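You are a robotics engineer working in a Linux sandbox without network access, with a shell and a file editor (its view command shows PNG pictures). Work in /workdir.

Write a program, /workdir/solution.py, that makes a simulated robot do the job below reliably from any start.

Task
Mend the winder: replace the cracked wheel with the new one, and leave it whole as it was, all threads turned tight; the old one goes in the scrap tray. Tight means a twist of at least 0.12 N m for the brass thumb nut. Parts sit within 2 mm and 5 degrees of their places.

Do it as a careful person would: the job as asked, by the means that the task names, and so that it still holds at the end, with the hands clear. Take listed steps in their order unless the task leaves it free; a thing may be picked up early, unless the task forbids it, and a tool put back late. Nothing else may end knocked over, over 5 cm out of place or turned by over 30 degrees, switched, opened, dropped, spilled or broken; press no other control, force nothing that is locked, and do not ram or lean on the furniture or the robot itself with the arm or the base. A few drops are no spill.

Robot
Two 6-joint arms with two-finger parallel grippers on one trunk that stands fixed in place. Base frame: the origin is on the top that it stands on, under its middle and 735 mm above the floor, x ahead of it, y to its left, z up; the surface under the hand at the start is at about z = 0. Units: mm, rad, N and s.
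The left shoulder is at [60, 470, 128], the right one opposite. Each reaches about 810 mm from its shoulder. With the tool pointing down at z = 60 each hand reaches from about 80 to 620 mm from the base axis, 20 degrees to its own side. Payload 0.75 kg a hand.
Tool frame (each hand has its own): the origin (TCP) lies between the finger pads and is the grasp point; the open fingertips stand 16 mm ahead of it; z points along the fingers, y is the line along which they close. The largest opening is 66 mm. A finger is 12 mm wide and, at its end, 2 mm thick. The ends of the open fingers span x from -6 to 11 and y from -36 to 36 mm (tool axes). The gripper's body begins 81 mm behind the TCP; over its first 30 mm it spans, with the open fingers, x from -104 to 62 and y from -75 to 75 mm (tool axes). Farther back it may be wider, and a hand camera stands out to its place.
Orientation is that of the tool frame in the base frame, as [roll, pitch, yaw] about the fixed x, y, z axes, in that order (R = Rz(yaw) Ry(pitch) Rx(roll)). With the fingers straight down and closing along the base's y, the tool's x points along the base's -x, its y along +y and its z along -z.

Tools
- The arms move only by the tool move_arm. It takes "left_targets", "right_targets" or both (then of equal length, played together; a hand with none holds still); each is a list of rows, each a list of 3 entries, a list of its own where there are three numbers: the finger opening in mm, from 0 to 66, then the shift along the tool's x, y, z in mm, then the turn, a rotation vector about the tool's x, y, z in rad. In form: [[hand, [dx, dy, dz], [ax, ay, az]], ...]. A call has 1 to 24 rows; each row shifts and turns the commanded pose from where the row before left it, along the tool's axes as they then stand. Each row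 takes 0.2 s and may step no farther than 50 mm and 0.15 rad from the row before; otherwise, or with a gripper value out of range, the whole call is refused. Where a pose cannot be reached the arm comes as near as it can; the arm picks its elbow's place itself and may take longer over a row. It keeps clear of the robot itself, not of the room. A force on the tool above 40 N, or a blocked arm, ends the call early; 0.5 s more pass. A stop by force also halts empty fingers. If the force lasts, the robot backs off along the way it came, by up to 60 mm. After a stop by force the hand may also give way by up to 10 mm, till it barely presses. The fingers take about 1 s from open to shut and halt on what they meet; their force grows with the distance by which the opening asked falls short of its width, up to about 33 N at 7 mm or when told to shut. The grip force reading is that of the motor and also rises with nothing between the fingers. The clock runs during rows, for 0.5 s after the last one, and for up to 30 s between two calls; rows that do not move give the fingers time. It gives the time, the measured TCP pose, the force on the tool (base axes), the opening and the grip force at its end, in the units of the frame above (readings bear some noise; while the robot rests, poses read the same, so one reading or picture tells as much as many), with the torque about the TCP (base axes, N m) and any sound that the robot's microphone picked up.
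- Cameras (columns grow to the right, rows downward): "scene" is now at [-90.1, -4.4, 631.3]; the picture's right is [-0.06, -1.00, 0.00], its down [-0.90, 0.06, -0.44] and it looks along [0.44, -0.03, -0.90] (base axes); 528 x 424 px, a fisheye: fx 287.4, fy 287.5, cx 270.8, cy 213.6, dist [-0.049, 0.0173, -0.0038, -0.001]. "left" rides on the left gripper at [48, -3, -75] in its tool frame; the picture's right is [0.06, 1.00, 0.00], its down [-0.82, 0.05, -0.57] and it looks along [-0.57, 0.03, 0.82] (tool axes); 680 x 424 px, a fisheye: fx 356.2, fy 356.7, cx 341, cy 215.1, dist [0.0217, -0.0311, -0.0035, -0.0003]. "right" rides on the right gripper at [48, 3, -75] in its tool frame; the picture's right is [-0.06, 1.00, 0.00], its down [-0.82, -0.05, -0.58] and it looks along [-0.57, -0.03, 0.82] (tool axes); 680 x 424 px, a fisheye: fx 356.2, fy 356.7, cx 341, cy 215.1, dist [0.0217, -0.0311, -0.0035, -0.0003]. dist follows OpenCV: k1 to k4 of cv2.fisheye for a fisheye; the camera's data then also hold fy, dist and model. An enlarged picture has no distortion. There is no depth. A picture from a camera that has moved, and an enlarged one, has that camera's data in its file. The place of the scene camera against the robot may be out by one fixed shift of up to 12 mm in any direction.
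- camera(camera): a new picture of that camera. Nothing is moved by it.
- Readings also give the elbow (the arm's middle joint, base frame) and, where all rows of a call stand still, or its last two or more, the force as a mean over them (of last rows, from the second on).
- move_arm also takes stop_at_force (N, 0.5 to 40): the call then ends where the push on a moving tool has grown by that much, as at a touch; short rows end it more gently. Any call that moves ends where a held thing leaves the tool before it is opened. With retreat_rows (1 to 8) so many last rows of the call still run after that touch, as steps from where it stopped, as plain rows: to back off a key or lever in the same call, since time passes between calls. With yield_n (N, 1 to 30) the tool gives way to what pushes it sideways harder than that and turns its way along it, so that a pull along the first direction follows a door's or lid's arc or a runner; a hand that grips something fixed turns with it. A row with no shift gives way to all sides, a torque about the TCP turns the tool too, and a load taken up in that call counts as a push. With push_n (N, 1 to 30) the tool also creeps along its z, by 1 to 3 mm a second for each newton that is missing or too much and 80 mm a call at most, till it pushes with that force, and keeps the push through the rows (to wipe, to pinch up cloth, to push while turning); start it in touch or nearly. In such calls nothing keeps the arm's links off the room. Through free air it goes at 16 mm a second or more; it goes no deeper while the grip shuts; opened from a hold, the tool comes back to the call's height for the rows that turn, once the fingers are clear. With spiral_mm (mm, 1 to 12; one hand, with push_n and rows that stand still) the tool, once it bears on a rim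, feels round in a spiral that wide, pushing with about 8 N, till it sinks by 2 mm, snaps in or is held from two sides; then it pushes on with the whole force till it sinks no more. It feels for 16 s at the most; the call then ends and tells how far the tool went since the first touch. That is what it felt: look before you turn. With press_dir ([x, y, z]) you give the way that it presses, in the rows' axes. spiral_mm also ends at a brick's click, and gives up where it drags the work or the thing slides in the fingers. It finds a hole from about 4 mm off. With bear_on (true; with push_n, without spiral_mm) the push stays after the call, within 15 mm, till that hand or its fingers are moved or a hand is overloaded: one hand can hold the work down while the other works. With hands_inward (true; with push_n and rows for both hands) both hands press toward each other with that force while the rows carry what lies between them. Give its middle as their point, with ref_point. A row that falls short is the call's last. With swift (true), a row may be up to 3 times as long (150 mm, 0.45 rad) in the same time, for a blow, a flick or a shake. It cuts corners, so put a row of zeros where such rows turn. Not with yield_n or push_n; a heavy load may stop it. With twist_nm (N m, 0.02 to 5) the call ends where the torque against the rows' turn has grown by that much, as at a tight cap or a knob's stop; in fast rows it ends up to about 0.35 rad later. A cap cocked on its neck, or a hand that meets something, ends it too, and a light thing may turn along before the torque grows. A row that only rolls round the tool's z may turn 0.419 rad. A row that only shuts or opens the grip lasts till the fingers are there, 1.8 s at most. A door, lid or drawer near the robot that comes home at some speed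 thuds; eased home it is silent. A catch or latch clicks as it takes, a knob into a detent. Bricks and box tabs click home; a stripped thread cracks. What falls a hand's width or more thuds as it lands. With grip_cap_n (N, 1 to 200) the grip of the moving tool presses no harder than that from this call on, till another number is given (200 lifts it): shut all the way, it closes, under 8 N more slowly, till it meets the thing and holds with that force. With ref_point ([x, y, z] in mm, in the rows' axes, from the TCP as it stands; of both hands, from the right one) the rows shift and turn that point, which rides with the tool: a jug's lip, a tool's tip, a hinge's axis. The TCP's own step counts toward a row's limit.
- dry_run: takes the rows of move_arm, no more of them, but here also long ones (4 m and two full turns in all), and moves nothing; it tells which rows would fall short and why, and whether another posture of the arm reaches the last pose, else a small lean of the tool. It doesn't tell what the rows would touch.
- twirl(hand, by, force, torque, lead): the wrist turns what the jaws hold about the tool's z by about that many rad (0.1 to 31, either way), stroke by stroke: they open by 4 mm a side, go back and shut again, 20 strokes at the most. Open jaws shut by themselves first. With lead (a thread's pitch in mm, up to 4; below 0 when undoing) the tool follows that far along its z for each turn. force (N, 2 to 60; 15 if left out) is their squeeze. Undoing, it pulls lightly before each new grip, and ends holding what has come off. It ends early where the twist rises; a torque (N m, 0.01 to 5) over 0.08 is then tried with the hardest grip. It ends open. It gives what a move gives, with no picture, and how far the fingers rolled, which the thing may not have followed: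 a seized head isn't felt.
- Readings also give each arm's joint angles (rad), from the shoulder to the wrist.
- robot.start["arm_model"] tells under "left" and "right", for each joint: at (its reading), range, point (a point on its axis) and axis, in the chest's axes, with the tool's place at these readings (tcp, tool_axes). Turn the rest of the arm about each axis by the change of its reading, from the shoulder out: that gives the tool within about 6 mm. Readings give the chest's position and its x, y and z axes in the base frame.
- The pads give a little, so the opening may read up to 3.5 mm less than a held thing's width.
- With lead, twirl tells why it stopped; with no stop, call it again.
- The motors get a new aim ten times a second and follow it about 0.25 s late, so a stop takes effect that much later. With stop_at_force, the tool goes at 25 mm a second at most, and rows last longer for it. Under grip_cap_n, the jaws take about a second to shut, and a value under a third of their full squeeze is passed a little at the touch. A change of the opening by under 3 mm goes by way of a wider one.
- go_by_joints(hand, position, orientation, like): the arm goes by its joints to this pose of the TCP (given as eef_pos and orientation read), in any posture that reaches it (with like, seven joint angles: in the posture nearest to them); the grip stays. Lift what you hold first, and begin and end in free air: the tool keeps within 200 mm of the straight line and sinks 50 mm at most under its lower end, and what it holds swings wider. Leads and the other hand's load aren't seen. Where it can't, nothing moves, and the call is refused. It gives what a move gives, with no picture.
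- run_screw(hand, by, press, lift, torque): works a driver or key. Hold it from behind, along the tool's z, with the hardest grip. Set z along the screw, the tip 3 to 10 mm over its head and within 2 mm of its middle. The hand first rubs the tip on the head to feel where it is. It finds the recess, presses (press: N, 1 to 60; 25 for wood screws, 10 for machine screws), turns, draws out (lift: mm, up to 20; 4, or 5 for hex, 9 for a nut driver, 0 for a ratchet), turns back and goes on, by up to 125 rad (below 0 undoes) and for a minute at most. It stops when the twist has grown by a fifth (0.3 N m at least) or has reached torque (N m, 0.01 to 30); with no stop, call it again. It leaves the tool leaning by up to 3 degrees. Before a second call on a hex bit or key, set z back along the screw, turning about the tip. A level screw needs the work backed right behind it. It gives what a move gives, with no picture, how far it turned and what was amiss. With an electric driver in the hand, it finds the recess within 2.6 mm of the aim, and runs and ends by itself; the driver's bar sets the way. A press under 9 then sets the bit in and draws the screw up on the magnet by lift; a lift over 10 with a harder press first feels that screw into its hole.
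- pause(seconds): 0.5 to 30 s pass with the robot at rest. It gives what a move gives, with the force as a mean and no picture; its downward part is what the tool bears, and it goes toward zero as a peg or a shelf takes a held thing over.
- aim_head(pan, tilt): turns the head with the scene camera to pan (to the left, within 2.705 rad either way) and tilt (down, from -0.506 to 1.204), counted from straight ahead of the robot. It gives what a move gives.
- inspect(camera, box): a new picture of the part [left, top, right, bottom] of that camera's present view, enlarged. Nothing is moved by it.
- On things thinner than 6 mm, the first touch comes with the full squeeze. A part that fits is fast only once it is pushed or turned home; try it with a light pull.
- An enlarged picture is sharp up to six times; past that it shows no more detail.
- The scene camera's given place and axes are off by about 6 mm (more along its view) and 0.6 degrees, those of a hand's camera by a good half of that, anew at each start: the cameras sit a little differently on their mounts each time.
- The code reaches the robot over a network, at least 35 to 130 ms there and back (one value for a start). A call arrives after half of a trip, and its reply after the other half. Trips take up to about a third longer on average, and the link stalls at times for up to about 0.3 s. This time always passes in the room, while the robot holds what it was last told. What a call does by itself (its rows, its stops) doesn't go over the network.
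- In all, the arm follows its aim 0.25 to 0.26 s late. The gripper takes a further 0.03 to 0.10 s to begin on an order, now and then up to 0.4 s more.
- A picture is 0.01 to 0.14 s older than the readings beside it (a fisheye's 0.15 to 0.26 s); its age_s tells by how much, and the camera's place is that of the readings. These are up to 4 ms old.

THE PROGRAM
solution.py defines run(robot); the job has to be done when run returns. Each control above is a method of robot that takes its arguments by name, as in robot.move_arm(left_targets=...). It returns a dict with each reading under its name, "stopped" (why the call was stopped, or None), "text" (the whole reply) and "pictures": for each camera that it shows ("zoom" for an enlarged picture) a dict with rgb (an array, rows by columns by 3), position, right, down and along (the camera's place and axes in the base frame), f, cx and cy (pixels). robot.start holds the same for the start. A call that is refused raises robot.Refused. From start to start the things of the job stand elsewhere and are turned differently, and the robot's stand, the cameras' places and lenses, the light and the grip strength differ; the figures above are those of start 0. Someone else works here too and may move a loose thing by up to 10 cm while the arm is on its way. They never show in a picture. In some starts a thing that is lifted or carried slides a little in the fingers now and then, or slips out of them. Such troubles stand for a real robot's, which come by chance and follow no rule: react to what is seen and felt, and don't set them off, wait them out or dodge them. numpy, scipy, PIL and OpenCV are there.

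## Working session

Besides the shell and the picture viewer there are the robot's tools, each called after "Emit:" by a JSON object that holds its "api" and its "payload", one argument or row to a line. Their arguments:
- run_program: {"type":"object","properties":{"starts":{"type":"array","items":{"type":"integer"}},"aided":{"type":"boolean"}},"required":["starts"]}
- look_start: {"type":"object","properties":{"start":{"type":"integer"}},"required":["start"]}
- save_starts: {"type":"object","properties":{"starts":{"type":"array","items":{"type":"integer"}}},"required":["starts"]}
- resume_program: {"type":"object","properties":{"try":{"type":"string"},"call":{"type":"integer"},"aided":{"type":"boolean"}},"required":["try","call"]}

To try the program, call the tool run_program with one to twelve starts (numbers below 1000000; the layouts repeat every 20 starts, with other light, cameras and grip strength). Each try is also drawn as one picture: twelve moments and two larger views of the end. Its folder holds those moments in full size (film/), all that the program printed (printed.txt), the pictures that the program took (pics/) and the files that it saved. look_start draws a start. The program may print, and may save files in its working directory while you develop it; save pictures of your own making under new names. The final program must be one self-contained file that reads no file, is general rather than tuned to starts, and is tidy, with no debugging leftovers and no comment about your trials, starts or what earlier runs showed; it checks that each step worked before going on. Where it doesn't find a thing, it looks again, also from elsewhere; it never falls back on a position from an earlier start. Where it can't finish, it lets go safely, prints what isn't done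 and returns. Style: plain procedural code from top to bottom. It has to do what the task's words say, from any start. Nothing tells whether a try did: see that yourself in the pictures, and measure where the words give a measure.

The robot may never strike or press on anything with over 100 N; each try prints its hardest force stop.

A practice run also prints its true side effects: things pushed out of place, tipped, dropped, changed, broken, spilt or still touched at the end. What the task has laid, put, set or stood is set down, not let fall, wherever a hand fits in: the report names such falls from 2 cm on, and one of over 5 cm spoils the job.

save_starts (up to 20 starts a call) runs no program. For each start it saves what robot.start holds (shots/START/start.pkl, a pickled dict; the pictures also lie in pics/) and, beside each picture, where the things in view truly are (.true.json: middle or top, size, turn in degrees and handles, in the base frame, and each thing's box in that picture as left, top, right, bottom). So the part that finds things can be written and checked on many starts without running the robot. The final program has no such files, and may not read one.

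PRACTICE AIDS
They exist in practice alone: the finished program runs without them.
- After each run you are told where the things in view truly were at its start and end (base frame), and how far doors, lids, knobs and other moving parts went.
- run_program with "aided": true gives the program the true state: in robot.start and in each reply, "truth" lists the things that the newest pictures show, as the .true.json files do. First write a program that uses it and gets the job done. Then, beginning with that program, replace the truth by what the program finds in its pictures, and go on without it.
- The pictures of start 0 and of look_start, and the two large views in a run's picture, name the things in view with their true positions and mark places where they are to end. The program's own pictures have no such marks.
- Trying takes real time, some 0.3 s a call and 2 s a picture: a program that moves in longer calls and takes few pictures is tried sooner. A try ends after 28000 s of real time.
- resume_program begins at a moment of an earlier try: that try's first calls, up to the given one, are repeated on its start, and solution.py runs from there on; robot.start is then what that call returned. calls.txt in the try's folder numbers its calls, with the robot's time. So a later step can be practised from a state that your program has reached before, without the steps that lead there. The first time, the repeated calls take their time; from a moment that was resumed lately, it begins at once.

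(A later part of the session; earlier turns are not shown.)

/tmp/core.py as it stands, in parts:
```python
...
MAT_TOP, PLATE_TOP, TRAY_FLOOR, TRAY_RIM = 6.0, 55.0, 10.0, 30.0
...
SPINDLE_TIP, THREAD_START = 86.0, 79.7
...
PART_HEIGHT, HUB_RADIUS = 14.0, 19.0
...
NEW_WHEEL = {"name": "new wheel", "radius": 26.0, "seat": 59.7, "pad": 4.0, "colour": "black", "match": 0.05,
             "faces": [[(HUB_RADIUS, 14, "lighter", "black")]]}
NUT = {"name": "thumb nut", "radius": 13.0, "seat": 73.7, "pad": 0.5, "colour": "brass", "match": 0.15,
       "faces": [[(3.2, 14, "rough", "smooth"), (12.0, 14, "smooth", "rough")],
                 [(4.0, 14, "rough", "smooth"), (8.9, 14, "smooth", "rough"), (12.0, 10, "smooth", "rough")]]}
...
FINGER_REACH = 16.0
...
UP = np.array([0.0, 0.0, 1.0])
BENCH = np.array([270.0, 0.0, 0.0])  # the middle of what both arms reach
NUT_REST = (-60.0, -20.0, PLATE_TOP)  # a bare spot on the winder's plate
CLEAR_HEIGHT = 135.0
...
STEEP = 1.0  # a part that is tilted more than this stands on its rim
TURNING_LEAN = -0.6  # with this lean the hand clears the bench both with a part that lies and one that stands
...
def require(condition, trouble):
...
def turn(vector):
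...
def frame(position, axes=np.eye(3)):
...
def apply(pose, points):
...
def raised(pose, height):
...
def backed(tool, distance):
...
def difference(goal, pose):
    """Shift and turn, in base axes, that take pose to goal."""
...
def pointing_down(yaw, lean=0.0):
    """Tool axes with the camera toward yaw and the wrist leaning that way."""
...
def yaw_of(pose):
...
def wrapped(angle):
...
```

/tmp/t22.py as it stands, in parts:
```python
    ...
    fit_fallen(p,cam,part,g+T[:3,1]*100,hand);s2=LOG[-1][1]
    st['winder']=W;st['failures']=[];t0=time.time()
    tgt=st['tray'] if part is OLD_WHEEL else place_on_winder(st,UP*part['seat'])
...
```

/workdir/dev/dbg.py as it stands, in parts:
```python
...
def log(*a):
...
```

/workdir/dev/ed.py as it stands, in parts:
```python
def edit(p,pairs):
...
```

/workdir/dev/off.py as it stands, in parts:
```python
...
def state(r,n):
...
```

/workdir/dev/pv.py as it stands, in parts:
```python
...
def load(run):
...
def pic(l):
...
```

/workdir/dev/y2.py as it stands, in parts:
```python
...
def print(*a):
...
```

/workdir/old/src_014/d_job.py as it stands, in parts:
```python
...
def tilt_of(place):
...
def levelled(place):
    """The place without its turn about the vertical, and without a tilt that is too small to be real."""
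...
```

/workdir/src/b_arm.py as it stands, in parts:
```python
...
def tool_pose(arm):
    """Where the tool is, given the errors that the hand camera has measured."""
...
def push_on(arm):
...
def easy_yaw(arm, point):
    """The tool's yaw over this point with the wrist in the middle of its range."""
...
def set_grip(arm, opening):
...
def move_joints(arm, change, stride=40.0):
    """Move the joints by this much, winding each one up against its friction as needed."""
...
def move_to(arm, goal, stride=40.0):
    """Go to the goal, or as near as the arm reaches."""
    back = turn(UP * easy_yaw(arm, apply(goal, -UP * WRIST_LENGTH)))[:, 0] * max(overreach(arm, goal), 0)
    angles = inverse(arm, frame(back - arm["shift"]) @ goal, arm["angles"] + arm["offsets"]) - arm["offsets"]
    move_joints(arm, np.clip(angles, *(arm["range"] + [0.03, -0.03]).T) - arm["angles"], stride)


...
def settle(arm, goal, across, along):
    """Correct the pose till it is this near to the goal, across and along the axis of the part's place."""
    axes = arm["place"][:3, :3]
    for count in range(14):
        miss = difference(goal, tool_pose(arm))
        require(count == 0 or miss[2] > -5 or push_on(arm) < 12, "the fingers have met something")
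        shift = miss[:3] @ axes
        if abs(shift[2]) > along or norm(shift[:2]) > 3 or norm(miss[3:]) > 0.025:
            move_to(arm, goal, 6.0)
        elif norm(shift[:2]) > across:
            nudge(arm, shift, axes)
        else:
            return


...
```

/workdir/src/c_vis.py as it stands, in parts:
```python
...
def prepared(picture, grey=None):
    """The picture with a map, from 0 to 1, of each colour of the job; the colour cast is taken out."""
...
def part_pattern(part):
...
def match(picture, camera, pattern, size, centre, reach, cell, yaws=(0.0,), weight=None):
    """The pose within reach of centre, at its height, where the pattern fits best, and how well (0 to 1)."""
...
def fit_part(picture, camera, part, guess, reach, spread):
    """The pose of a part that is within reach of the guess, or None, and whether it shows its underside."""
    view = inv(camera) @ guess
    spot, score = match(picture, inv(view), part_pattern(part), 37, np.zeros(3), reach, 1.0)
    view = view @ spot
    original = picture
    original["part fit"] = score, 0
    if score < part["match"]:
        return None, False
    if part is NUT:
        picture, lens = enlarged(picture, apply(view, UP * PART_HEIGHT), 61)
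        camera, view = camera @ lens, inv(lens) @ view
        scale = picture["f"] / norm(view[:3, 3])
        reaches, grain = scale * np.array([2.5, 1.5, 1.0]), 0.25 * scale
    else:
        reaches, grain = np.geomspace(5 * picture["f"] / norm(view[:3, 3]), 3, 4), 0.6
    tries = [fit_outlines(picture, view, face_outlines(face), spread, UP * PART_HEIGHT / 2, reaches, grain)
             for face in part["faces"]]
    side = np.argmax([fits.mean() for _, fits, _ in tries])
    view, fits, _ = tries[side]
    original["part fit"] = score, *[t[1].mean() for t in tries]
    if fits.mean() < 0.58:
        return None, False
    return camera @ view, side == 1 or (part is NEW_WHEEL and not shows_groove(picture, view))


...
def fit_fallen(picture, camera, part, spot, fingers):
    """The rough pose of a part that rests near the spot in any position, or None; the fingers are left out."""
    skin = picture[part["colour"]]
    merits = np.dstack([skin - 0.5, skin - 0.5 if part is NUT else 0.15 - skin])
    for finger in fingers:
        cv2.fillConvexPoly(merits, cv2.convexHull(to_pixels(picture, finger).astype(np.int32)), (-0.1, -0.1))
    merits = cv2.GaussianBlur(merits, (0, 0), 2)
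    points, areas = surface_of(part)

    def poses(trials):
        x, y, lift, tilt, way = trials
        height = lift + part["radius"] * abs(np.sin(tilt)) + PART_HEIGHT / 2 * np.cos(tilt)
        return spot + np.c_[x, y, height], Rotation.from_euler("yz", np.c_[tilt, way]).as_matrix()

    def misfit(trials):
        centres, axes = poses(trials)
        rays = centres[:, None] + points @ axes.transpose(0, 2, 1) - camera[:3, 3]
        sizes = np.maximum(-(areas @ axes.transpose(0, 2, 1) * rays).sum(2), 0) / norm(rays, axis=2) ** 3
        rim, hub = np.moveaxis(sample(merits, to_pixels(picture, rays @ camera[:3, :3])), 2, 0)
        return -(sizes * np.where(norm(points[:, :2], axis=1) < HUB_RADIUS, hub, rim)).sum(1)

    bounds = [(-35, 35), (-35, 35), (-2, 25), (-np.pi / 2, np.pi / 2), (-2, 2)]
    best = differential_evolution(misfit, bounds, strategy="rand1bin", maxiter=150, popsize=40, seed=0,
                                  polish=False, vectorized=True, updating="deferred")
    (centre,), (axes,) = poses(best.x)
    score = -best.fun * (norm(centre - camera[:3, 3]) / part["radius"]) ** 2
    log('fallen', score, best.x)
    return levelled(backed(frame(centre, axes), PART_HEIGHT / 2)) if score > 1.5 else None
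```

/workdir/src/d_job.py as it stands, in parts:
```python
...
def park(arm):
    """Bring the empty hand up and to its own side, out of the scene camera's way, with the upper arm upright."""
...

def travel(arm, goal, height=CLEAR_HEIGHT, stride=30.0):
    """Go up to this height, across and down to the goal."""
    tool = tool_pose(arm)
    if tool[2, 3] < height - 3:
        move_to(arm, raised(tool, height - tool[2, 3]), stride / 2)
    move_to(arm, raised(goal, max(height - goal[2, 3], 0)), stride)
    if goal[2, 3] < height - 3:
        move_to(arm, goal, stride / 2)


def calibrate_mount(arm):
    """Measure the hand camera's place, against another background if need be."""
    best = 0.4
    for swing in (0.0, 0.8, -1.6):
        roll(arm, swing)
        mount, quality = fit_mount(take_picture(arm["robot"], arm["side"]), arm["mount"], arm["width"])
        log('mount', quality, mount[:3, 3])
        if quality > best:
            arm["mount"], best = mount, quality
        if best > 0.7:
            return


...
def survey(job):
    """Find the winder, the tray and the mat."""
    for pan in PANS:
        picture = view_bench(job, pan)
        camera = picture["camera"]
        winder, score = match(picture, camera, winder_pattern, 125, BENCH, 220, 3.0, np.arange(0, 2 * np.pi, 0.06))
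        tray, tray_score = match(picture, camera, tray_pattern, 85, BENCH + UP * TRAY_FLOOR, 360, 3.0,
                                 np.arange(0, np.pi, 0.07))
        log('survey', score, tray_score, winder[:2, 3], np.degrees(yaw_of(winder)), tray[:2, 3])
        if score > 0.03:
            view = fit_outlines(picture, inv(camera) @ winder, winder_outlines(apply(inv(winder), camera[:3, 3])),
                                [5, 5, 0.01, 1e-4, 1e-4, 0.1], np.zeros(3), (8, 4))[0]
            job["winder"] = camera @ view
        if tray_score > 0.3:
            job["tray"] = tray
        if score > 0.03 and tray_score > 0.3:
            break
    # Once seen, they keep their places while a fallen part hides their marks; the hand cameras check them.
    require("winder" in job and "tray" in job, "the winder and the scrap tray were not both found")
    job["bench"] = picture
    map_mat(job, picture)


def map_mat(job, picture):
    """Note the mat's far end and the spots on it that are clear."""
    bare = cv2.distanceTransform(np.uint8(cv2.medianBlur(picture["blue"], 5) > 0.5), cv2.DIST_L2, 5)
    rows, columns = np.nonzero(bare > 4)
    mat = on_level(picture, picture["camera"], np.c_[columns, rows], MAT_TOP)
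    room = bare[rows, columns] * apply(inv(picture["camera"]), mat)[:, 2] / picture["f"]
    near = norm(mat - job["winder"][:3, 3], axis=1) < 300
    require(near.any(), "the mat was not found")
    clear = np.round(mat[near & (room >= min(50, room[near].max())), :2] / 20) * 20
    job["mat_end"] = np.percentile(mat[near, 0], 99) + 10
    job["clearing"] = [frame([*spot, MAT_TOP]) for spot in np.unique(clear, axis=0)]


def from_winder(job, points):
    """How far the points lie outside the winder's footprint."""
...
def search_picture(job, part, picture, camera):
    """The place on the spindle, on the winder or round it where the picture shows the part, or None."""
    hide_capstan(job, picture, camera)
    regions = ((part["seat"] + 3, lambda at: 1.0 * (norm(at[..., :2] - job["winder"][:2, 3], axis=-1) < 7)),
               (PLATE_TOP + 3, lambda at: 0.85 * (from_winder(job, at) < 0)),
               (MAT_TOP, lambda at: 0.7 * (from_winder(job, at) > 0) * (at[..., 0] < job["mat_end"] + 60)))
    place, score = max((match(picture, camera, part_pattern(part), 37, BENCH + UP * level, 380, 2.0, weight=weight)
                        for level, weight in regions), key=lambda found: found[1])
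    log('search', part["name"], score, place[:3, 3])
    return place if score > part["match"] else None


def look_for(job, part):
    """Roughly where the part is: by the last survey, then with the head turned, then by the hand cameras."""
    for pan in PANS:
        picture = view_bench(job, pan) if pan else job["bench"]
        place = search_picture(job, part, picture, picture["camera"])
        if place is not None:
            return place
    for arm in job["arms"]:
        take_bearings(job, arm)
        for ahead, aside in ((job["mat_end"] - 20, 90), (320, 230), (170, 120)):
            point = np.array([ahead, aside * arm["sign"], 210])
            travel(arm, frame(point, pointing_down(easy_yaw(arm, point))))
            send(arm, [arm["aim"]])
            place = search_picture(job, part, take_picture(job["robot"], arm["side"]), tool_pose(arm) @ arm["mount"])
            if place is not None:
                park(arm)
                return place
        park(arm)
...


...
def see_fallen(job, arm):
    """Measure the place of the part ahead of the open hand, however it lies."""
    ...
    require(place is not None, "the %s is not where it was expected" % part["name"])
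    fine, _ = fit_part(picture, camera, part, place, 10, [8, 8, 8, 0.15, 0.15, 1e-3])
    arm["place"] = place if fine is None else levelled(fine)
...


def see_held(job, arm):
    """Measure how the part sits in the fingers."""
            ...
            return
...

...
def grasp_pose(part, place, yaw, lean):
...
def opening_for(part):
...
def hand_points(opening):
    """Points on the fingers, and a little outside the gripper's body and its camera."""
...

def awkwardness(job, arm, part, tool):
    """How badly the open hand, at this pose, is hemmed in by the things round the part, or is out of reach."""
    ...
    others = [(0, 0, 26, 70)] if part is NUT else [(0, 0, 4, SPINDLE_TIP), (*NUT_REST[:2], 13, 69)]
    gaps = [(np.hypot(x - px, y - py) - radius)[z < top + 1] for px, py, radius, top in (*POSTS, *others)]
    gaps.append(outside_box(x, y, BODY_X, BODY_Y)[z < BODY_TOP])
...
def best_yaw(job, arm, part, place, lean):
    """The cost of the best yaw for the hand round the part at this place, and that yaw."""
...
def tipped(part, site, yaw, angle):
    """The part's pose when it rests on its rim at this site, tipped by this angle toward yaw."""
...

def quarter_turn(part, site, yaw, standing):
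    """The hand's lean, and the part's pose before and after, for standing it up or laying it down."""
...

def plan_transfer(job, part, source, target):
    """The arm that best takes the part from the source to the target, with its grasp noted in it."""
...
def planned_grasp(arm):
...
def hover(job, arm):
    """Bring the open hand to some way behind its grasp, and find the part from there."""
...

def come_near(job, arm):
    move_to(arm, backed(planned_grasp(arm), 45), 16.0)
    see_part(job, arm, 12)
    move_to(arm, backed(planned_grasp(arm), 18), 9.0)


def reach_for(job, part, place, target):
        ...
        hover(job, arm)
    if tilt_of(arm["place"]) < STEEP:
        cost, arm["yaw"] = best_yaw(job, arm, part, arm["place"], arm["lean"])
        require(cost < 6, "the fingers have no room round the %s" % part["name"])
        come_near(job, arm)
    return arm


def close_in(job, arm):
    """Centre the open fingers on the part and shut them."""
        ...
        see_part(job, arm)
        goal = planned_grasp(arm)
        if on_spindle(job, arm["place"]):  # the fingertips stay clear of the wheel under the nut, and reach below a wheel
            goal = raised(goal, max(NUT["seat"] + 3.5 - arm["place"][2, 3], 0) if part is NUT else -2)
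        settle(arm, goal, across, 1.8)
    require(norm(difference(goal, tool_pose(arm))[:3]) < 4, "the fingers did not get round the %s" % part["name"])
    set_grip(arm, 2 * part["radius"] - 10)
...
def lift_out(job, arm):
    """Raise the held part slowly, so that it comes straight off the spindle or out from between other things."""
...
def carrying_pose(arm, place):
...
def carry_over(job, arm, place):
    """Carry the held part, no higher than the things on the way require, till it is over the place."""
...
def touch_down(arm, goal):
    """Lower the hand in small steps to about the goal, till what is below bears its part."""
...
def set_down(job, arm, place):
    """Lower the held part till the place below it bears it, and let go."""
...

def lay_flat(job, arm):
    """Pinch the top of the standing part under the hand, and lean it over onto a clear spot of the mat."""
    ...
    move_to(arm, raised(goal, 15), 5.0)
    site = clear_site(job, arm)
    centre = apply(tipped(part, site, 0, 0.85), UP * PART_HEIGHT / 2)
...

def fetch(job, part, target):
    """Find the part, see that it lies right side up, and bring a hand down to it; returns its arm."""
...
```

```bash
cd /workdir && python - <<'E'
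import sys;sys.path.insert(0,'dev')
from ed import edit
edit('b_arm.py',[
('''    move_joints(arm, np.clip(angles,''','''    move_joints(arm, np.clip(wrapped(angles),'''),
('''        require(count == 0 or miss[2] > -5 or push_on(arm) < 12, "the fingers have met something")
        shift = miss[:3] @ axes
        if abs(''','''        shift = miss[:3] @ axes
        if count and push_on(arm) > 10 and miss[2] < 0:
            require(miss[2] > -5, "the fingers have met something")
            goal = raised(goal, 1.5 - miss[2])
            move_to(arm, goal, 6.0)
        elif abs('''),
('''across and along the axis of the part's place."""''','''across and along the axis of the part's place.

    Fingers that touch down just short of the goal stay there.
    """'''),
])
edit('c_vis.py',[
('''    view = view @ spot
    original = picture
    original["part fit"] = score, 0
    if score < part["match"]:
        return None, False
''','''    original = picture
    if score > part["match"]:  # glare can wash the colours out, but leaves the edges
        view = view @ spot
'''),
('''    side = np.argmax([fits.mean() for _, fits, _ in tries])
''','''    side = np.argmax([fits.mean() * favour for (_, fits, _), favour in zip(tries, (1.0, 1.4))])
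'''),
('''skin - 0.5 if part is NUT else 0.15 - skin])''','''0.5 * (skin - picture["bench"]) if part is NUT else 0.15 - skin])'''),
('''< HUB_RADIUS, hub, rim)''','''< min(HUB_RADIUS, part["radius"] - 1), hub, rim)'''),
('(-2, 25), (-np.pi / 2','(-5, 25), (-np.pi / 2'),
])
edit('d_job.py',[
(('def travel','def calibrate_mount'),'''def travel(arm, goal, height=CLEAR_HEIGHT, stride=30.0):
    """Go up to this height, across and down to the goal; a hand that leans far is righted for the way."""
    tool = tool_pose(arm)
    up, over = (raised(pose, max(height - pose[2, 3], 0)) for pose in (tool, goal))
    if tool[2, 3] < height - 3:
        move_to(arm, up, stride / 2)
    for pose in (up, over):
        if pose[2, 2] > -0.87 and norm(difference(goal, tool)[3:]) > 1:
            move_to(arm, frame(pose[:3, 3], pointing_down(yaw_of(pose))), stride)
    move_to(arm, over, stride)
    if goal[2, 3] < height - 3:
        move_to(arm, goal, stride / 2)


'''),
('''    map_mat(job, picture)
''','''    map_mat(job, picture)
    job["spare"] = search_picture(job, NEW_WHEEL, picture, camera)
'''),
(('    regions = ((part["seat"]','    log(\'search\''),'''
    def at_spindle(spots):
        return 1.0 * (norm(spots[..., :2] - job["winder"][:2, 3], axis=-1) < 7)

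    def on_plate(spots):
        return 0.85 * (from_winder(job, spots) < 0)

    def on_bench(spots):
        sight = spots + (camera[:3, 3] - spots) * (PLATE_TOP - MAT_TOP - PART_HEIGHT) / camera[2, 3]
        unhidden = np.minimum(from_winder(job, spots), from_winder(job, sight)) > 0
        return 0.7 * unhidden * (spots[..., 0] < job["mat_end"] + 60)

    regions = ((part["seat"] + 3, at_spindle), (PLATE_TOP + 3, on_plate), (MAT_TOP, on_bench))
    place, score = max((match(picture, camera, part_pattern(part), 37, BENCH + UP * level, 380, 2.0, weight=weight)
                        for level, weight in regions), key=lambda found: found[1])
'''),
('''        for ahead, aside in ((job["mat_end"] - 20, 90), (320, 230), (170, 120)):
            point = np.array([ahead, aside * arm["sign"], 210])
''','''        x, y = job["winder"][:2, 3] * [1, arm["sign"]]
        for ahead, aside in ((x, y + 50), (job["mat_end"] - 20, 90), (320, 230), (170, 120)):
            point = np.array([ahead, aside * arm["sign"], 210])
'''),
(('    fine, _ = fit_part(picture, camera, part, place, 10','def see_held'),'''    centre = apply(place, UP * PART_HEIGHT / 2)
    sight = (centre - camera[:3, 3]) / norm(centre - camera[:3, 3])
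    mirrored = backed(frame(centre, turn(sight * np.pi) @ place[:3, :3]), PART_HEIGHT / 2)  # it has the same outline
    for guess in (place, mirrored, backed(frame(centre), PART_HEIGHT / 2)):
        fine, _ = fit_part(picture, camera, part, guess, 10, [8, 8, 8, 0.15, 0.15, 1e-3])
        log('  guess', np.degrees(tilt_of(guess)), np.array(picture["part fit"]))
        if fine is not None:
            break
    arm["place"] = place if fine is None else levelled(fine)
    log('see fallen', fine is not None, apply(inv(job["winder"]) @ arm["place"], UP * 7), np.degrees(tilt_of(place)), np.degrees(tilt_of(arm["place"])))


'''),
(('def awkwardness','    gaps = ['),'''def awkwardness(job, arm, part, tool, opening=None):
    """How badly the open hand, at this pose, is hemmed in by the things round the part, or is out of reach."""
    points = apply(tool, hand_points(opening or opening_for(part)))
    x, y, z = apply(inv(job["winder"]), points).T
    others = [(0, 0, 26, 70)] if part is NUT else [(0, 0, 4, SPINDLE_TIP), (*NUT_REST[:2], 13, 69)]
    if part is not NEW_WHEEL and job["spare"] is not None:
        others.append((*apply(inv(job["winder"]), job["spare"][:3, 3])[:2], 26, MAT_TOP + PART_HEIGHT))
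'''),
(('def quarter_turn','def plan_transfer'),'''def plan_standing(job, arm, part):
    """The cost of the best way for this hand to stand the part on its rim on the mat, the part's pose and the yaw."""
    angle = 1.4 if part is NUT else np.pi / 2  # the nut stands so low that the hand's camera would meet the mat
    options = []
    for site, swing in product(job["clearing"], np.linspace(-2.1, 2.1, 15)):
        yaw = easy_yaw(arm, site[:3, 3]) + swing
        stand = tipped(part, site, yaw, angle)
        tool = grasp_pose(part, stand, yaw, TURNING_LEAN)
        options.append((sum(awkwardness(job, arm, part, backed(tool, distance)) for distance in (0, 30)), stand, yaw))
    return min(options, key=lambda option: option[0])


def clear_site(job, arm, lean):
    """A clear spot of the mat that suits the hand at this lean."""
    return min(job["clearing"], key=lambda site: best_yaw(job, arm, arm["part"], site, lean)[0]
               + norm(site - tool_pose(arm)) / 500)


'''),
(('def lay_flat','def fetch'),'''def lay_flat(job, arm, top=np.zeros(3)):
    """Pinch the standing part under the hand and lean it over onto the mat, with the face that looks toward top up."""
    part, opening = arm["part"], 30.0
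    depth = 10 + 0.4 * part["radius"]

    def easiest(tools):
        return min(tools, key=lambda tool: awkwardness(job, arm, part, tool, opening) + tool[2, 2]
                   + 0.1 * wrapped(yaw_of(tool) - easy_yaw(arm, tool[:3, 3])) ** 4)

    def pinch():
        facing = np.arctan2(arm["place"][1, 2], arm["place"][0, 2])
        spot = apply(arm["place"], UP * PART_HEIGHT / 2 + (depth / 2 - part["radius"]) * turn(UP * facing)[:, 0])
        return easiest(frame(spot, pointing_down(facing + side * np.pi / 2) @ turn([*leans, 0]))
                       @ frame([-4, 0, depth / 2 - FINGER_REACH])
                       for side, *leans in product((1, -1), (0, 0.2, -0.2), (0, 0.3, -0.3)))

    arm["grip"] = opening
    move_to(arm, backed(pinch(), 50), 12.0)
    see_fallen(job, arm)
    require(tilt_of(arm["place"]) >= STEEP, "the %s does not stand after all" % part["name"])
    grasp = pinch()
    move_to(arm, backed(grasp, 22), 12.0)
    arm["place"] = frame(grasp[:3, 3])
    settle(arm, grasp, 2.0, 2.5)
    set_grip(arm, 2)
    require(7 < arm["width"] < 19, "the fingers missed the %s" % part["name"])
    move_to(arm, raised(grasp, 15), 5.0)
    goal = easiest(frame(apply(tipped(part, site, 0, np.pi / 2 - abs(lean)), UP * PART_HEIGHT / 2),
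                         pointing_down(easy_yaw(arm, site[:3, 3]) + swing) @ turn([lean, 0, 0]))
                   @ frame([-4, 0, depth - part["radius"] - FINGER_REACH])
                   for site, swing, lean in product(job["clearing"], np.linspace(-1.5, 1.5, 7), (0.72, -0.72))
                   if lean * (grasp[:3, 1] @ top) <= 0)
    log('lay', awkwardness(job, arm, part, grasp, opening), awkwardness(job, arm, part, goal, opening), goal[:3, 3])
    travel(arm, raised(goal, 22), CLEAR_HEIGHT + part["radius"], 18.0)
    move_to(arm, raised(goal, 10), 4.0)
    touch_down(arm, goal)
    set_grip(arm, PART_HEIGHT + 9)
    move_to(arm, backed(tool_pose(arm), 35), 5.0)


def turn_over(job, arm):
    """Right the upturned part that the hand is at: stand it on its rim, then lay it down on its other face."""
    part = arm["part"]
    if best_yaw(job, arm, part, arm["place"], TURNING_LEAN)[0] > 2 or tilt_of(arm["place"]) > 0.1:
        site = clear_site(job, arm, TURNING_LEAN)
        close_in(job, arm)
        lift_out(job, arm)
        carry_over(job, arm, site)
        set_down(job, arm, site)
    place = arm["place"]
    park(arm)
    arm = min(job["arms"], key=lambda arm: best_yaw(job, arm, part, place, TURNING_LEAN)[0] + plan_standing(job, arm, part)[0])
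    arm.update(part=part, place=place, lean=TURNING_LEAN, yaw=best_yaw(job, arm, part, place, TURNING_LEAN)[1])
    cost, stand, yaw = plan_standing(job, arm, part)
    log('turning', best_yaw(job, arm, part, place, TURNING_LEAN)[0], cost, arm['side'], stand[:3, 3], np.degrees(yaw), len(job["clearing"]))
    require(cost < 6, "there is no room to turn the %s over" % part["name"])
    hover(job, arm)
    come_near(job, arm)
    close_in(job, arm)
    lift_out(job, arm)
    arm["yaw"] = yaw
    travel(arm, raised(carrying_pose(arm, stand), 40), stride=18.0)
    set_down(job, arm, stand)
    travel(arm, frame(stand[:3, 3] + UP * 85, pointing_down(easy_yaw(arm, stand[:3, 3]))))
    see_fallen(job, arm)
    if tilt_of(arm["place"]) >= STEEP:
        lay_flat(job, arm, -stand[:3, 2])


'''),
('site = clear_site(job, arm)','site = clear_site(job, arm, arm["lean"])'),
('min(50, room[near].max())','min(40, room[near].max())'),
(('''    if tilt_of(arm["place"]) < STEEP:
        cost, arm["yaw"]''','def close_in'),'''    if tilt_of(arm["place"]) < STEEP:
        come_near(job, arm)
    return arm


'''),
('''def come_near(job, arm):
''','''def come_near(job, arm):
    """Bring the open hand down till its fingertips are just over the part."""
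    cost, arm["yaw"] = best_yaw(job, arm, arm["part"], arm["place"], arm["lean"])
    require(cost < 6, "the fingers have no room round the %s" % arm["part"]["name"])
'''),
('''        goal = planned_grasp(arm)
        if on_spindle''','''        goal = raised(planned_grasp(arm), max(MAT_TOP - 1 - arm["place"][2, 3], 0))
        if on_spindle'''),
('[:3]) < 4, "the fingers did not get round','[:3]) < 6, "the fingers did not get round'),
])
E
cat > /tmp/t25.py <<'E'
import sys,re;sys.path.insert(0,'dev')
from off import *
# sign check: tool y after lean
print((pointing_down(0)@turn([0.72,0,0]))[:,1])
for r in sorted(glob.glob('runs/01[89]*')):
    r=os.path.basename(r);L=load(r);n=min(n for n in L if L[n]['zoom']);job=state(r,9999);job['failures']=[]
    p=prepared(pic(L[n]),prepared(pic(L[n-1]))['grey']);map_mat(job,p);t=time.time();job['spare']=search_picture(job,NEW_WHEEL,p,p['camera']);t1=time.time()
    print(r,len(job['clearing']),np.array([plan_standing(job,a,part)[0] for part in(NUT,NEW_WHEEL) for a in job['arms']]),'%.1f %.1f'%(t1-t,time.time()-t1))
E
python /tmp/t25.py; sed -i "s/st\['failures'\]=\[\]/st['failures']=[];st['spare']=None/; s/01\[78\]/01[789]/" /tmp/t22.py /tmp/t21.py; python /tmp/t22.py | grep thu
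```

```text
[ 0.   -0.75 -0.66]
018_start21 86 [0. 0. 0. 0.] 0.4 3.8
018_start29 48 [0. 0. 0. 0.] 0.2 1.6
018_start31 29 [0. 0. 0. 0.] 0.3 0.9
018_start33 47 [0. 0. 0. 0.] 0.2 1.5
018_start35 70 [0. 0. 0. 0.] 0.3 2.2
018_start37 46 [0. 0. 0. 0.] 0.2 1.4
019_start20 85 [0. 0. 0. 0.] 0.2 2.8
019_start22 47 [0. 0. 0. 0.] 0.2 1.6
019_start23 32 [0. 0. 0. 0.] 0.2 1.0
019_start24 45 [0. 0. 0. 0.] 0.2 1.8
019_start26 75 [0. 0. 0. 0.] 0.2 2.4
019_start31 32 [0. 0. 0. 0.] 0.2 1.3
019_start35 68 [0. 0. 0. 0.] 0.3 2.8
019_start38 57 [0. 0. 0. 0.] 0.2 1.8
12 thu 90 est 10 [  9. -13.  -9.] 2.45 -0.86 | 0.60 right 0.0 abs lean 0.18 side -0.00 0.3s
16 thu 90 est 10 [  8. -15.  -9.] 2.53 -0.86 | 0.61 right 0.0 abs lean 0.18 side 0.00 0.3s
18 thu 35 est 7 [-6. -1. 22.] 4.00 -0.88 | 0.55 left 0.0 abs lean 0.12 side -0.00 0.3s
22 thu 90 est 16 [-5. -1. -8.] 3.10 -0.27 | 0.78 left -0.2 abs lean 0.09 side 0.02 0.3s
25 thu 90 est 16 [-12.  -4.  -7.] 3.43 -0.86 | 0.58 left 0.0 abs lean 0.28 side 0.01 0.3s
26 thu 90 est 87 [-12.  -8.  -4.] 2.44 -1.44 | 58.55 left -0.6 FAIL 0.3s
29 thu 90 est 25 [ -5. -13.  -6.] 2.42 -0.87 | 3.22 left -0.2 abs lean 0.24 side 0.02 0.3s
31 thu 22 est 12 [-20.  -7.   1.] 4.74 -0.86 | 0.48 left 0.0 abs lean 0.20 side -0.01 0.4s
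```

```bash
cd /workdir && ls && wc -l src/*.py dev/*.py && cat dev/mk.sh && cat dev/dbg.py && cat dev/y2.py
```

```text
dev
old
pics
runs
shots
solution.py
src
start0
   131 src/a_geom.py
   193 src/b_arm.py
   334 src/c_vis.py
   708 src/d_job.py
    45 dev/ba.py
    46 dev/bf.py
    71 dev/dbg.py
    20 dev/drops.py
    23 dev/e1.py
    27 dev/e2.py
    25 dev/e3.py
    16 dev/e4.py
     9 dev/ed.py
   109 dev/lib0.py
    16 dev/mont.py
    42 dev/off.py
    22 dev/plot.py
    18 dev/pv.py
    44 dev/v0.py
    90 dev/v1.py
    38 dev/x1.py
    36 dev/x2.py
    67 dev/x3.py
    24 dev/xl.py
    20 dev/y1.py
    22 dev/y2.py
  2196 total
#!/bin/bash
cd /workdir; cat src/[a-d]_*.py "$@" dev/dbg.py > solution.py; python -m py_compile solution.py && rm -rf __pycache__; date

# ======== development layer
import pickle as _pk, time as _time, traceback as _tb
np.set_printoptions(precision=2,suppress=True,linewidth=200)
_SEEN={};_LOG=[];_TXT=[];_N=[0]
def log(*a):
    _TXT.append(' '.join(('%.2f'%x if isinstance(x,(float,np.floating)) else str(x)) for x in a))
class _Spy:
    def __init__(s,r): s._r=r;s.start=r.start;s.Refused=r.Refused;s.last=r.start
    def __getattr__(s,n):
        f=getattr(s._r,n)
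        def g(**k):
            _N[0]+=1
            r=f(**k)
            if 'truth' in r: s.truth={t['name']:t for t in r['truth']}
            if n in('camera','inspect'):
                p=dict(list(r['pictures'].values())[0]);p.pop('rgb')
                _LOG.append(dict(n=_N[0],cam=k['camera'],zoom=n=='inspect',pic=p,read={a:b for a,b in s.last.items() if a not in('pictures','text')},truth=r.get('truth')))
                ch=[]
                for t in r.get('truth') or []:
                    if 'centre' in t and t['name'].split()[0] in('bench','new','brass','cracked','scrap'):
                        v=(*[int(x) for x in t['centre']],int(t['yaw']),t['tilt'])
                        if _SEEN.get(t['name'])!=v: _SEEN[t['name']]=v;ch.append('%s%s'%(t['name'].split()[0],v))
                log('  #%d'%_N[0],n[:3],k['camera'],*ch)
            elif 'time_s' in r:
                s.last=r
                h=k.get('hand') or ('left' if 'left_targets' in k else 'right')
                o={a:b for a,b in k.items() if not a.endswith('targets')}
                ex={a:b for a,b in r.items() if not (a.startswith(('left_','right_','chest','head','left joints','right joints')) or a in('stopped','text','time_s','truth','pictures'))}
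                ex={a:b for a,b in ex.items() if 'so far' not in a and _SEEN.get(a)!=b};_SEEN.update(ex)
                for a in ex:
                    if 'stop' not in a: print('NOTE',_N[0],a,ex[a])
                t=k.get(h+'_targets')
                log('  #%d'%_N[0],r['time_s'],n if n!='move_arm' else '%dr g%.0f %s'%(len(t),t[-1][0],np.sum([x[1] for x in t],0).round(1)),h[0].upper(),o or '',r[h+'_eef_pos'],'F',r[h+'_contact_force'],'Tz',r[h+'_wrist_torque'][2],'w',r[h+'_gripper_width'],r[h+'_grip_force'],(r['stopped'] or '')[11:70],{a:b for a,b in ex.items() if 'stop' not in a} or '')
            return r
        return g
_JL=[]
_mj=move_joints
def move_joints(arm,change,*a,**k):
    q=arm['angles'];aim=arm['aim'];w=arm['windup']
    r=_mj(arm,change,*a,**k)
    _JL.append(dict(n=_N[0],side=arm['side'],q0=q,q1=arm['angles'],change=change,aim0=aim,aim1=arm['aim'],w=w,F=arm['reply'][arm['side']+'_contact_force']))
    return r
_fw=fit_winder
def fit_winder(p,*a):
    v=_fw(p,*a);_SEEN['fit']=p['fit'];return v
_lh=locate_hand
def locate_hand(job,arm,*a):
    before=tool_pose(arm);p=_lh(job,arm,*a);T=inv(job['winder'])@tool_pose(arm)
    log('   loc' if p else '   LOC FAIL',_SEEN['fit'][0],'%.1f/%.0f'%(_SEEN['fit'][1][:3].max(),1e3*_SEEN['fit'][1][3:5].max()),'tcp',T[:3,3].round(1),'tilt',np.degrees(T[:2,2]).round(1),'yaw %.0f'%np.degrees(yaw_of(T)),'jump',difference(tool_pose(arm),before)[:3].round(1))
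    return p
def checkpoint(job,tag):
    def strip(d): return {k:v for k,v in d.items() if k not in('robot','scene','bench','reply')}
    j=strip(job);j['n']=_N[0];j['arms']=[strip(a) for a in job['arms']]
    _pk.dump(j,open('state%d.pkl'%_N[0],'wb'));log('CHECKPOINT',_N[0],tag)
def undo_test(job,arm):
    if _UNDO:
        close_in(job,arm);log('UNDO TEST');T=[]
        for _ in range(12): roll(arm,0.04);send(arm,[arm['aim']]*3);T.append(twist_on(arm))
        print('undo',T)
_UNDO=False
_run=run
def run(robot):
    try: _run(_Spy(robot))
    except BaseException:
        log(_tb.format_exc());print("CRASH",_tb.format_exc().splitlines()[-1])
    finally:
        _pk.dump((robot.start.get('arm_model'),_JL),open('joints.pkl','wb'));_pk.dump(_LOG,open('log.pkl','wb'));open('log.txt','w').write('\n'.join(_TXT)+'\n')
_lay_flat=lay_flat
def lay_flat(*a):
    log('edge');_lay_flat(*a)

_send=send;_DROPS={};_RNG=np.random.default_rng();_STEP=[None];_ARMED=[True]
def send(arm,aims,**o):
    if _ARMED[0] and arm["part"] and holds(arm) and norm((aims[-1]-arm["aim"])[:2,3])>35 and _DROPS.get(_STEP[0],0)<2:
        _DROPS[_STEP[0]]=_DROPS.get(_STEP[0],0)+1
        k=_RNG.integers(len(aims)//4+1,max(len(aims)-2,len(aims)//4+2));_send(arm,aims[:k]);arm["grip"]=opening_for(arm["part"])-8;_send(arm,aims[k:k+3]);_send(arm,[arm["aim"]]*4)
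        arm["robot"].camera(camera="scene")
        log('DROPPED',arm["part"]["name"]);require(False,"test drop")
    return _send(arm,aims,**o)
_attempt=attempt
def attempt(job,step):
    _STEP[0]=step;return _attempt(job,step)
_turn_over=turn_over
def turn_over(*a):
    _ARMED[0]=False
    try: _turn_over(*a)
    finally: _ARMED[0]=True
def screw_home(job,arm): pass
def undo_test(job,arm): pass
_print=print
def print(*a):
    if a[0]!='Setback:': _print(*a)
```

```bash
cd /workdir && cat src/a_geom.py src/b_arm.py
```

```text
"""Mend the bobbin winder: nut off, cracked wheel to the scrap tray, new wheel on, nut tight.

Lengths are in mm and angles in rad. Poses are 4 x 4 matrices. The winder's frame has its origin
on the table under the spindle, x toward the grey drum and y toward the spool pin.
"""
from functools import cache
from itertools import product

import cv2
import numpy as np
from numpy.linalg import inv, norm
from scipy.ndimage import gaussian_filter1d
from scipy.optimize import differential_evolution
from scipy.spatial.transform import Rotation

# The things of the job. A part's frame lies in the middle of its underside.
MAT_TOP, PLATE_TOP, TRAY_FLOOR, TRAY_RIM = 6.0, 55.0, 10.0, 30.0
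BODY_X, BODY_Y, BODY_TOP, BODY_ROUNDING = (-80.0, 90.0), (-47.0, 63.0), 53.7, 4.5
FELT_CENTRE, FELT_RADIUS = (-59.0, 44.0, 56.1), 10.8
CAPSTAN = (-34, 0, 7, 75)  # x, y, radius, top
POSTS = (CAPSTAN, (47, 0, 20, 75), (47, 0, 4, 86), (-59, 44, 4, 96), (71, 44, 7, 68))
SPINDLE_TIP, THREAD_START = 86.0, 79.7
TRAY_X, TRAY_Y = (-46.0, 46.0), (-60.0, 60.0)
PART_HEIGHT, HUB_RADIUS = 14.0, 19.0
# "pad" is where along the tool's x it is held, and "match" the least score of its colours that counts.
# "faces" lists the circles on its top and, if other, its underside: radius, height, what shows inside and outside.
OLD_WHEEL = {"name": "cracked wheel", "radius": 26.0, "seat": 59.7, "pad": 4.0, "colour": "brown", "match": 0.15,
             "faces": [[(HUB_RADIUS, 14, "not brown", "brown")]]}
NEW_WHEEL = {"name": "new wheel", "radius": 26.0, "seat": 59.7, "pad": 4.0, "colour": "black", "match": 0.05,
             "faces": [[(HUB_RADIUS, 14, "lighter", "black")]]}
NUT = {"name": "thumb nut", "radius": 13.0, "seat": 73.7, "pad": 0.5, "colour": "brass", "match": 0.15,
       "faces": [[(3.2, 14, "rough", "smooth"), (12.0, 14, "smooth", "rough")],
                 [(4.0, 14, "rough", "smooth"), (8.9, 14, "smooth", "rough"), (12.0, 10, "smooth", "rough")]]}

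# The robot.
FINGER_REACH = 16.0
WRIST_LENGTH = 200.0
ARM_LENGTH = 605.0
JOINTS = [0, 1, 3, 4, 5, 6]
JOINT_SLACK = np.array([0.0045, 0.013, 0.005, 0.002, 0.001, 0.004])

# The way of working.
UP = np.array([0.0, 0.0, 1.0])
BENCH = np.array([270.0, 0.0, 0.0])  # the middle of what both arms reach
NUT_REST = (-60.0, -20.0, PLATE_TOP)  # a bare spot on the winder's plate
CLEAR_HEIGHT = 135.0
SWING = 2.5  # the wrist's turn to either side in one stroke
TWIST_WANTED, TWIST_LEAST = 0.20, 0.15  # N m beyond the wrist's own friction
LEANS = (0.0, 0.15, 0.3, 0.45, -0.2, -0.4, -0.6)
STEEP = 1.0  # a part that is tilted more than this stands on its rim
TURNING_LEAN = -0.6  # with this lean the hand clears the bench both with a part that lies and one that stands
PANS = (0.0, 0.4, -0.4)
ATTEMPTS = 7


def require(condition, trouble):
    if not condition:
        raise RuntimeError(trouble)


# ---------------------------------------------------------------- geometry

def turn(vector):
    return cv2.Rodrigues(np.asarray(vector, float))[0]


def turn_vector(matrix):
    return Rotation.from_matrix(matrix).as_rotvec()


def frame(position, axes=np.eye(3)):
    pose = np.eye(4)
    pose[:3, :3], pose[:3, 3] = axes, position
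    return pose


def apply(pose, points):
    return np.asarray(points, float) @ pose[:3, :3].T + pose[:3, 3]


def raised(pose, height):
    return frame(UP * height) @ pose


def backed(tool, distance):
    return tool @ frame(-UP * distance)


def difference(goal, pose):
    """Shift and turn, in base axes, that take pose to goal."""
    return np.r_[goal[:3, 3] - pose[:3, 3], turn_vector(goal[:3, :3] @ pose[:3, :3].T)]


def displaced(pose, change):
    return frame(pose[:3, 3] + change[:3], turn(change[3:]) @ pose[:3, :3])


def pointing_down(yaw, lean=0.0):
    """Tool axes with the camera toward yaw and the wrist leaning that way."""
    return turn(UP * yaw) @ np.diag([1.0, -1.0, -1.0]) @ turn([0, -lean, 0])


def yaw_of(pose):
    return np.arctan2(pose[1, 0], pose[0, 0])


def tilt_of(pose):
    return np.arccos(np.clip(pose[2, 2], -1, 1))


def levelled(pose):
    """The pose without its turn about its own z, and without a tilt that is too small to be real."""
    axis = np.cross(UP, pose[:3, 2])
    return frame(pose[:3, 3], turn(axis / norm(axis) * tilt_of(pose)) if tilt_of(pose) > 0.06 else np.eye(3))


def wrapped(angle):
    return (angle + np.pi) % (2 * np.pi) - np.pi


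def ramp(value, zero, one):
    return np.clip((value - zero) / (one - zero), 0, 1)


def outside_box(x, y, x_range, y_range):
    """Distance from a rectangle, below zero inside it."""
    across = np.maximum(x_range[0] - x, x - x_range[1])
    along = np.maximum(y_range[0] - y, y - y_range[1])
    return np.hypot(np.maximum(across, 0), np.maximum(along, 0)) + np.minimum(np.maximum(across, along), 0)


# ---------------------------------------------------------------- arms

def make_arm(robot, side):
    model = robot.start["arm_model"][side]
    sign = 1 if side == "left" else -1
    chest = np.array(robot.start["chest position"])
    axes = np.array(model["axis"])[JOINTS]
    camera_axes = turn([0, 0, -0.0598 * sign]) @ turn([0, -0.6125, 0]) @ turn([0, 0, np.pi / 2])
    arm = {
        "robot": robot, "side": side, "sign": sign, "grip": 66.0,
        "axes": axes / norm(axes, axis=1)[:, None],
        "points": np.array(model["point"])[JOINTS] + chest,
        "zero": np.array(model["at"])[JOINTS],
        "range": np.array(model["range"])[JOINTS],
        "tool": frame(model["tcp"] + chest, turn(turn_vector(np.array(model["tool_axes"]).T))),
        "mount": frame([48.0, -2.85 * sign, -74.6], camera_axes),
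        "located": False, "part": None, "shift": np.zeros(3), "offsets": np.zeros(6), "windup": np.zeros(6),
    }
    note_reading(arm, robot.start)
    arm["aim"] = arm["read"]
    return arm


def forward(arm, angles):
    """Tool pose and Jacobian at these joint angles."""
    pose, axes, points = np.eye(4), [], []
    for axis, point, angle in zip(arm["axes"], arm["points"], angles - arm["zero"]):
        axes.append(pose[:3, :3] @ axis)
        points.append(apply(pose, point))
        swing = turn(axis * angle)
        pose = pose @ frame(point - swing @ point, swing)
    pose = pose @ arm["tool"]
    return pose, np.hstack([np.cross(axes, pose[:3, 3] - points), axes]).T


def inverse(arm, goal, angles):
    weight = np.array([1, 1, 1, WRIST_LENGTH, WRIST_LENGTH, WRIST_LENGTH])
    for _ in range(30):
        pose, jacobian = forward(arm, angles)
        jacobian = jacobian * weight[:, None]
        step = np.linalg.solve(jacobian.T @ jacobian + 10 * np.eye(6),
                               jacobian.T @ (difference(goal, pose) * weight))
        angles = angles + step / max(1, abs(step).max() / 0.4)
        if abs(step).max() < 1e-4:
            break
    return angles


def note_reading(arm, reply):
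    side = arm["side"]
    arm["reply"] = reply
    arm["read"] = frame(reply[side + "_eef_pos"],
                        Rotation.from_euler("xyz", reply[side + "_orientation"]).as_matrix())
    arm["angles"] = inverse(arm, arm["read"], np.array(reply[side + "_joint angles"])[JOINTS])
    arm["width"] = reply[side + "_gripper_width"]


def tool_pose(arm):
    """Where the tool is, given the errors that the hand camera has measured."""
    return frame(arm["shift"]) @ forward(arm, arm["angles"] + arm["offsets"])[0]


def push_on(arm):
    return arm["reply"][arm["side"] + "_contact_force"][2]


def twist_on(arm):
    return arm["reply"][arm["side"] + "_wrist_torque"][2]


def note_tool_pose(arm, tool):
    """Explain a measured tool pose by a level shift of the arm and by offsets of its joints."""
    wrist = -UP * WRIST_LENGTH
    arm["shift"] = (apply(tool, wrist) - apply(arm["read"], wrist)) * [1, 1, 0]
    arm["offsets"] = inverse(arm, frame(-arm["shift"]) @ tool, arm["angles"] + arm["offsets"]) - arm["angles"]


def shoulder(arm):
    return arm["points"][1] + arm["shift"]


def easy_yaw(arm, point):
    """The tool's yaw over this point with the wrist in the middle of its range."""
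    way = shoulder(arm) - point
    return np.arctan2(way[1], way[0])


def wrist_turn(arm):
    tool = tool_pose(arm)
    return wrapped(yaw_of(tool) - easy_yaw(arm, tool[:3, 3]))


def overreach(arm, pose):
    """By how much, along the level, the pose is too far from the shoulder."""
    way = apply(pose, -UP * WRIST_LENGTH) - shoulder(arm)
    return norm(way[:2]) - np.sqrt((ARM_LENGTH - 10) ** 2 - way[2] ** 2)


def wrist_bend(arm, pose):
    """The angle between the forearm and the tool at this pose."""
    wrist = apply(pose, -UP * WRIST_LENGTH)
    way = wrist - shoulder(arm)
    slope = np.arcsin(way[2] / norm(way)) - np.arccos(min(norm(way) / ARM_LENGTH, 1))
    return np.arccos(np.clip(pointing_down(easy_yaw(arm, wrist), np.pi / 2 + slope)[:, 2] @ pose[:3, 2], -1, 1))


def send(arm, aims, **options):
    """Play the aims as rows; False if a stop that was asked for ended them."""
    for first in range(0, len(aims), 24):
        rows = []
        for aim in aims[first:first + 24]:
            step = np.round(inv(arm["aim"]) @ aim, 9)
            rows.append([float(arm["grip"]), step[:3, 3].tolist(), turn_vector(step[:3, :3]).tolist()])
            arm["aim"] = aim
        note_reading(arm, arm["robot"].move_arm(**{arm["side"] + "_targets": rows}, **options))
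        if arm["reply"]["stopped"]:
            arm["aim"] = arm["read"]
            require(options, arm["reply"]["stopped"])
            return False
    return True


def set_grip(arm, opening):
    arm["grip"] = opening
    send(arm, [arm["aim"]])


def eased(start, change, stride):
    """Aims along a straight line, slow at both ends."""
    count = int(1.5 * max(norm(change[:3]) / stride, norm(change[3:]) / 0.14)) + 1 + (norm(change[:3]) > 10)
    share = np.arange(1, count + 1) / count
    return [displaced(start, change * s) for s in share ** 2 * (3 - 2 * share)]


def move_joints(arm, change, stride=40.0):
    """Move the joints by this much, winding each one up against its friction as needed."""
    moving = abs(change) > 0.0012
    wanted = np.where(moving, 0.75 * np.sign(change) * JOINT_SLACK,
                      np.clip(arm["windup"], -0.3 * JOINT_SLACK, 0.3 * JOINT_SLACK))
    order = change + wanted - arm["windup"]
    before = arm["angles"]
    step = difference(forward(arm, before + order)[0], arm["read"])
    if norm(step[3:]) > 1.5 and step[3:] @ forward(arm, before)[1][3:] @ order < 0:
        step[3:] *= 1 - 2 * np.pi / norm(step[3:])
    send(arm, eased(arm["aim"], step, stride))
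    moved = arm["angles"] - before
    slid = ramp(abs(moved), 0.001, 0.005)
    kept = np.clip(arm["windup"] + order - moved, -JOINT_SLACK, JOINT_SLACK)
    arm["windup"] = slid * 0.9 * np.sign(moved) * JOINT_SLACK + (1 - slid) * 0.8 * kept


def move_to(arm, goal, stride=40.0):
    """Go to the goal, or as near as the arm reaches."""
    back = turn(UP * easy_yaw(arm, apply(goal, -UP * WRIST_LENGTH)))[:, 0] * max(overreach(arm, goal), 0)
    angles = inverse(arm, frame(back - arm["shift"]) @ goal, arm["angles"] + arm["offsets"]) - arm["offsets"]
    move_joints(arm, np.clip(wrapped(angles), *(arm["range"] + [0.03, -0.03]).T) - arm["angles"], stride)


def nudge(arm, shift, axes):
    """Shift the fingertips along the x and y of these axes with the two wrist joints, which have little friction."""
    jacobian = axes.T @ forward(arm, arm["angles"] + arm["offsets"])[1][:3]
    change = np.zeros(6)
    change[3:5] = np.linalg.solve(jacobian[:2, 3:5], shift[:2])
    move_joints(arm, change)


def settle(arm, goal, across, along):
    """Correct the pose till it is this near to the goal, across and along the axis of the part's place.

    Fingers that touch down just short of the goal stay there.
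    """
    axes = arm["place"][:3, :3]
    for count in range(14):
        miss = difference(goal, tool_pose(arm))
        shift = miss[:3] @ axes
        if count and push_on(arm) > 10 and miss[2] < 0:
            require(miss[2] > -5, "the fingers have met something")
            goal = raised(goal, 1.5 - miss[2])
            move_to(arm, goal, 6.0)
        elif abs(shift[2]) > along or norm(shift[:2]) > 3 or norm(miss[3:]) > 0.025:
            move_to(arm, goal, 6.0)
        elif norm(shift[:2]) > across:
            nudge(arm, shift, axes)
        else:
            return


def roll(arm, angle, step=0.4, **options):
    """Turn the hand about its own axis, anticlockwise seen from above."""
    angles = np.linspace(0, angle, int(abs(angle) / step) + 2)[1:]
    return send(arm, [arm["aim"] @ frame(np.zeros(3), turn(-UP * each)) for each in angles], **options)
```

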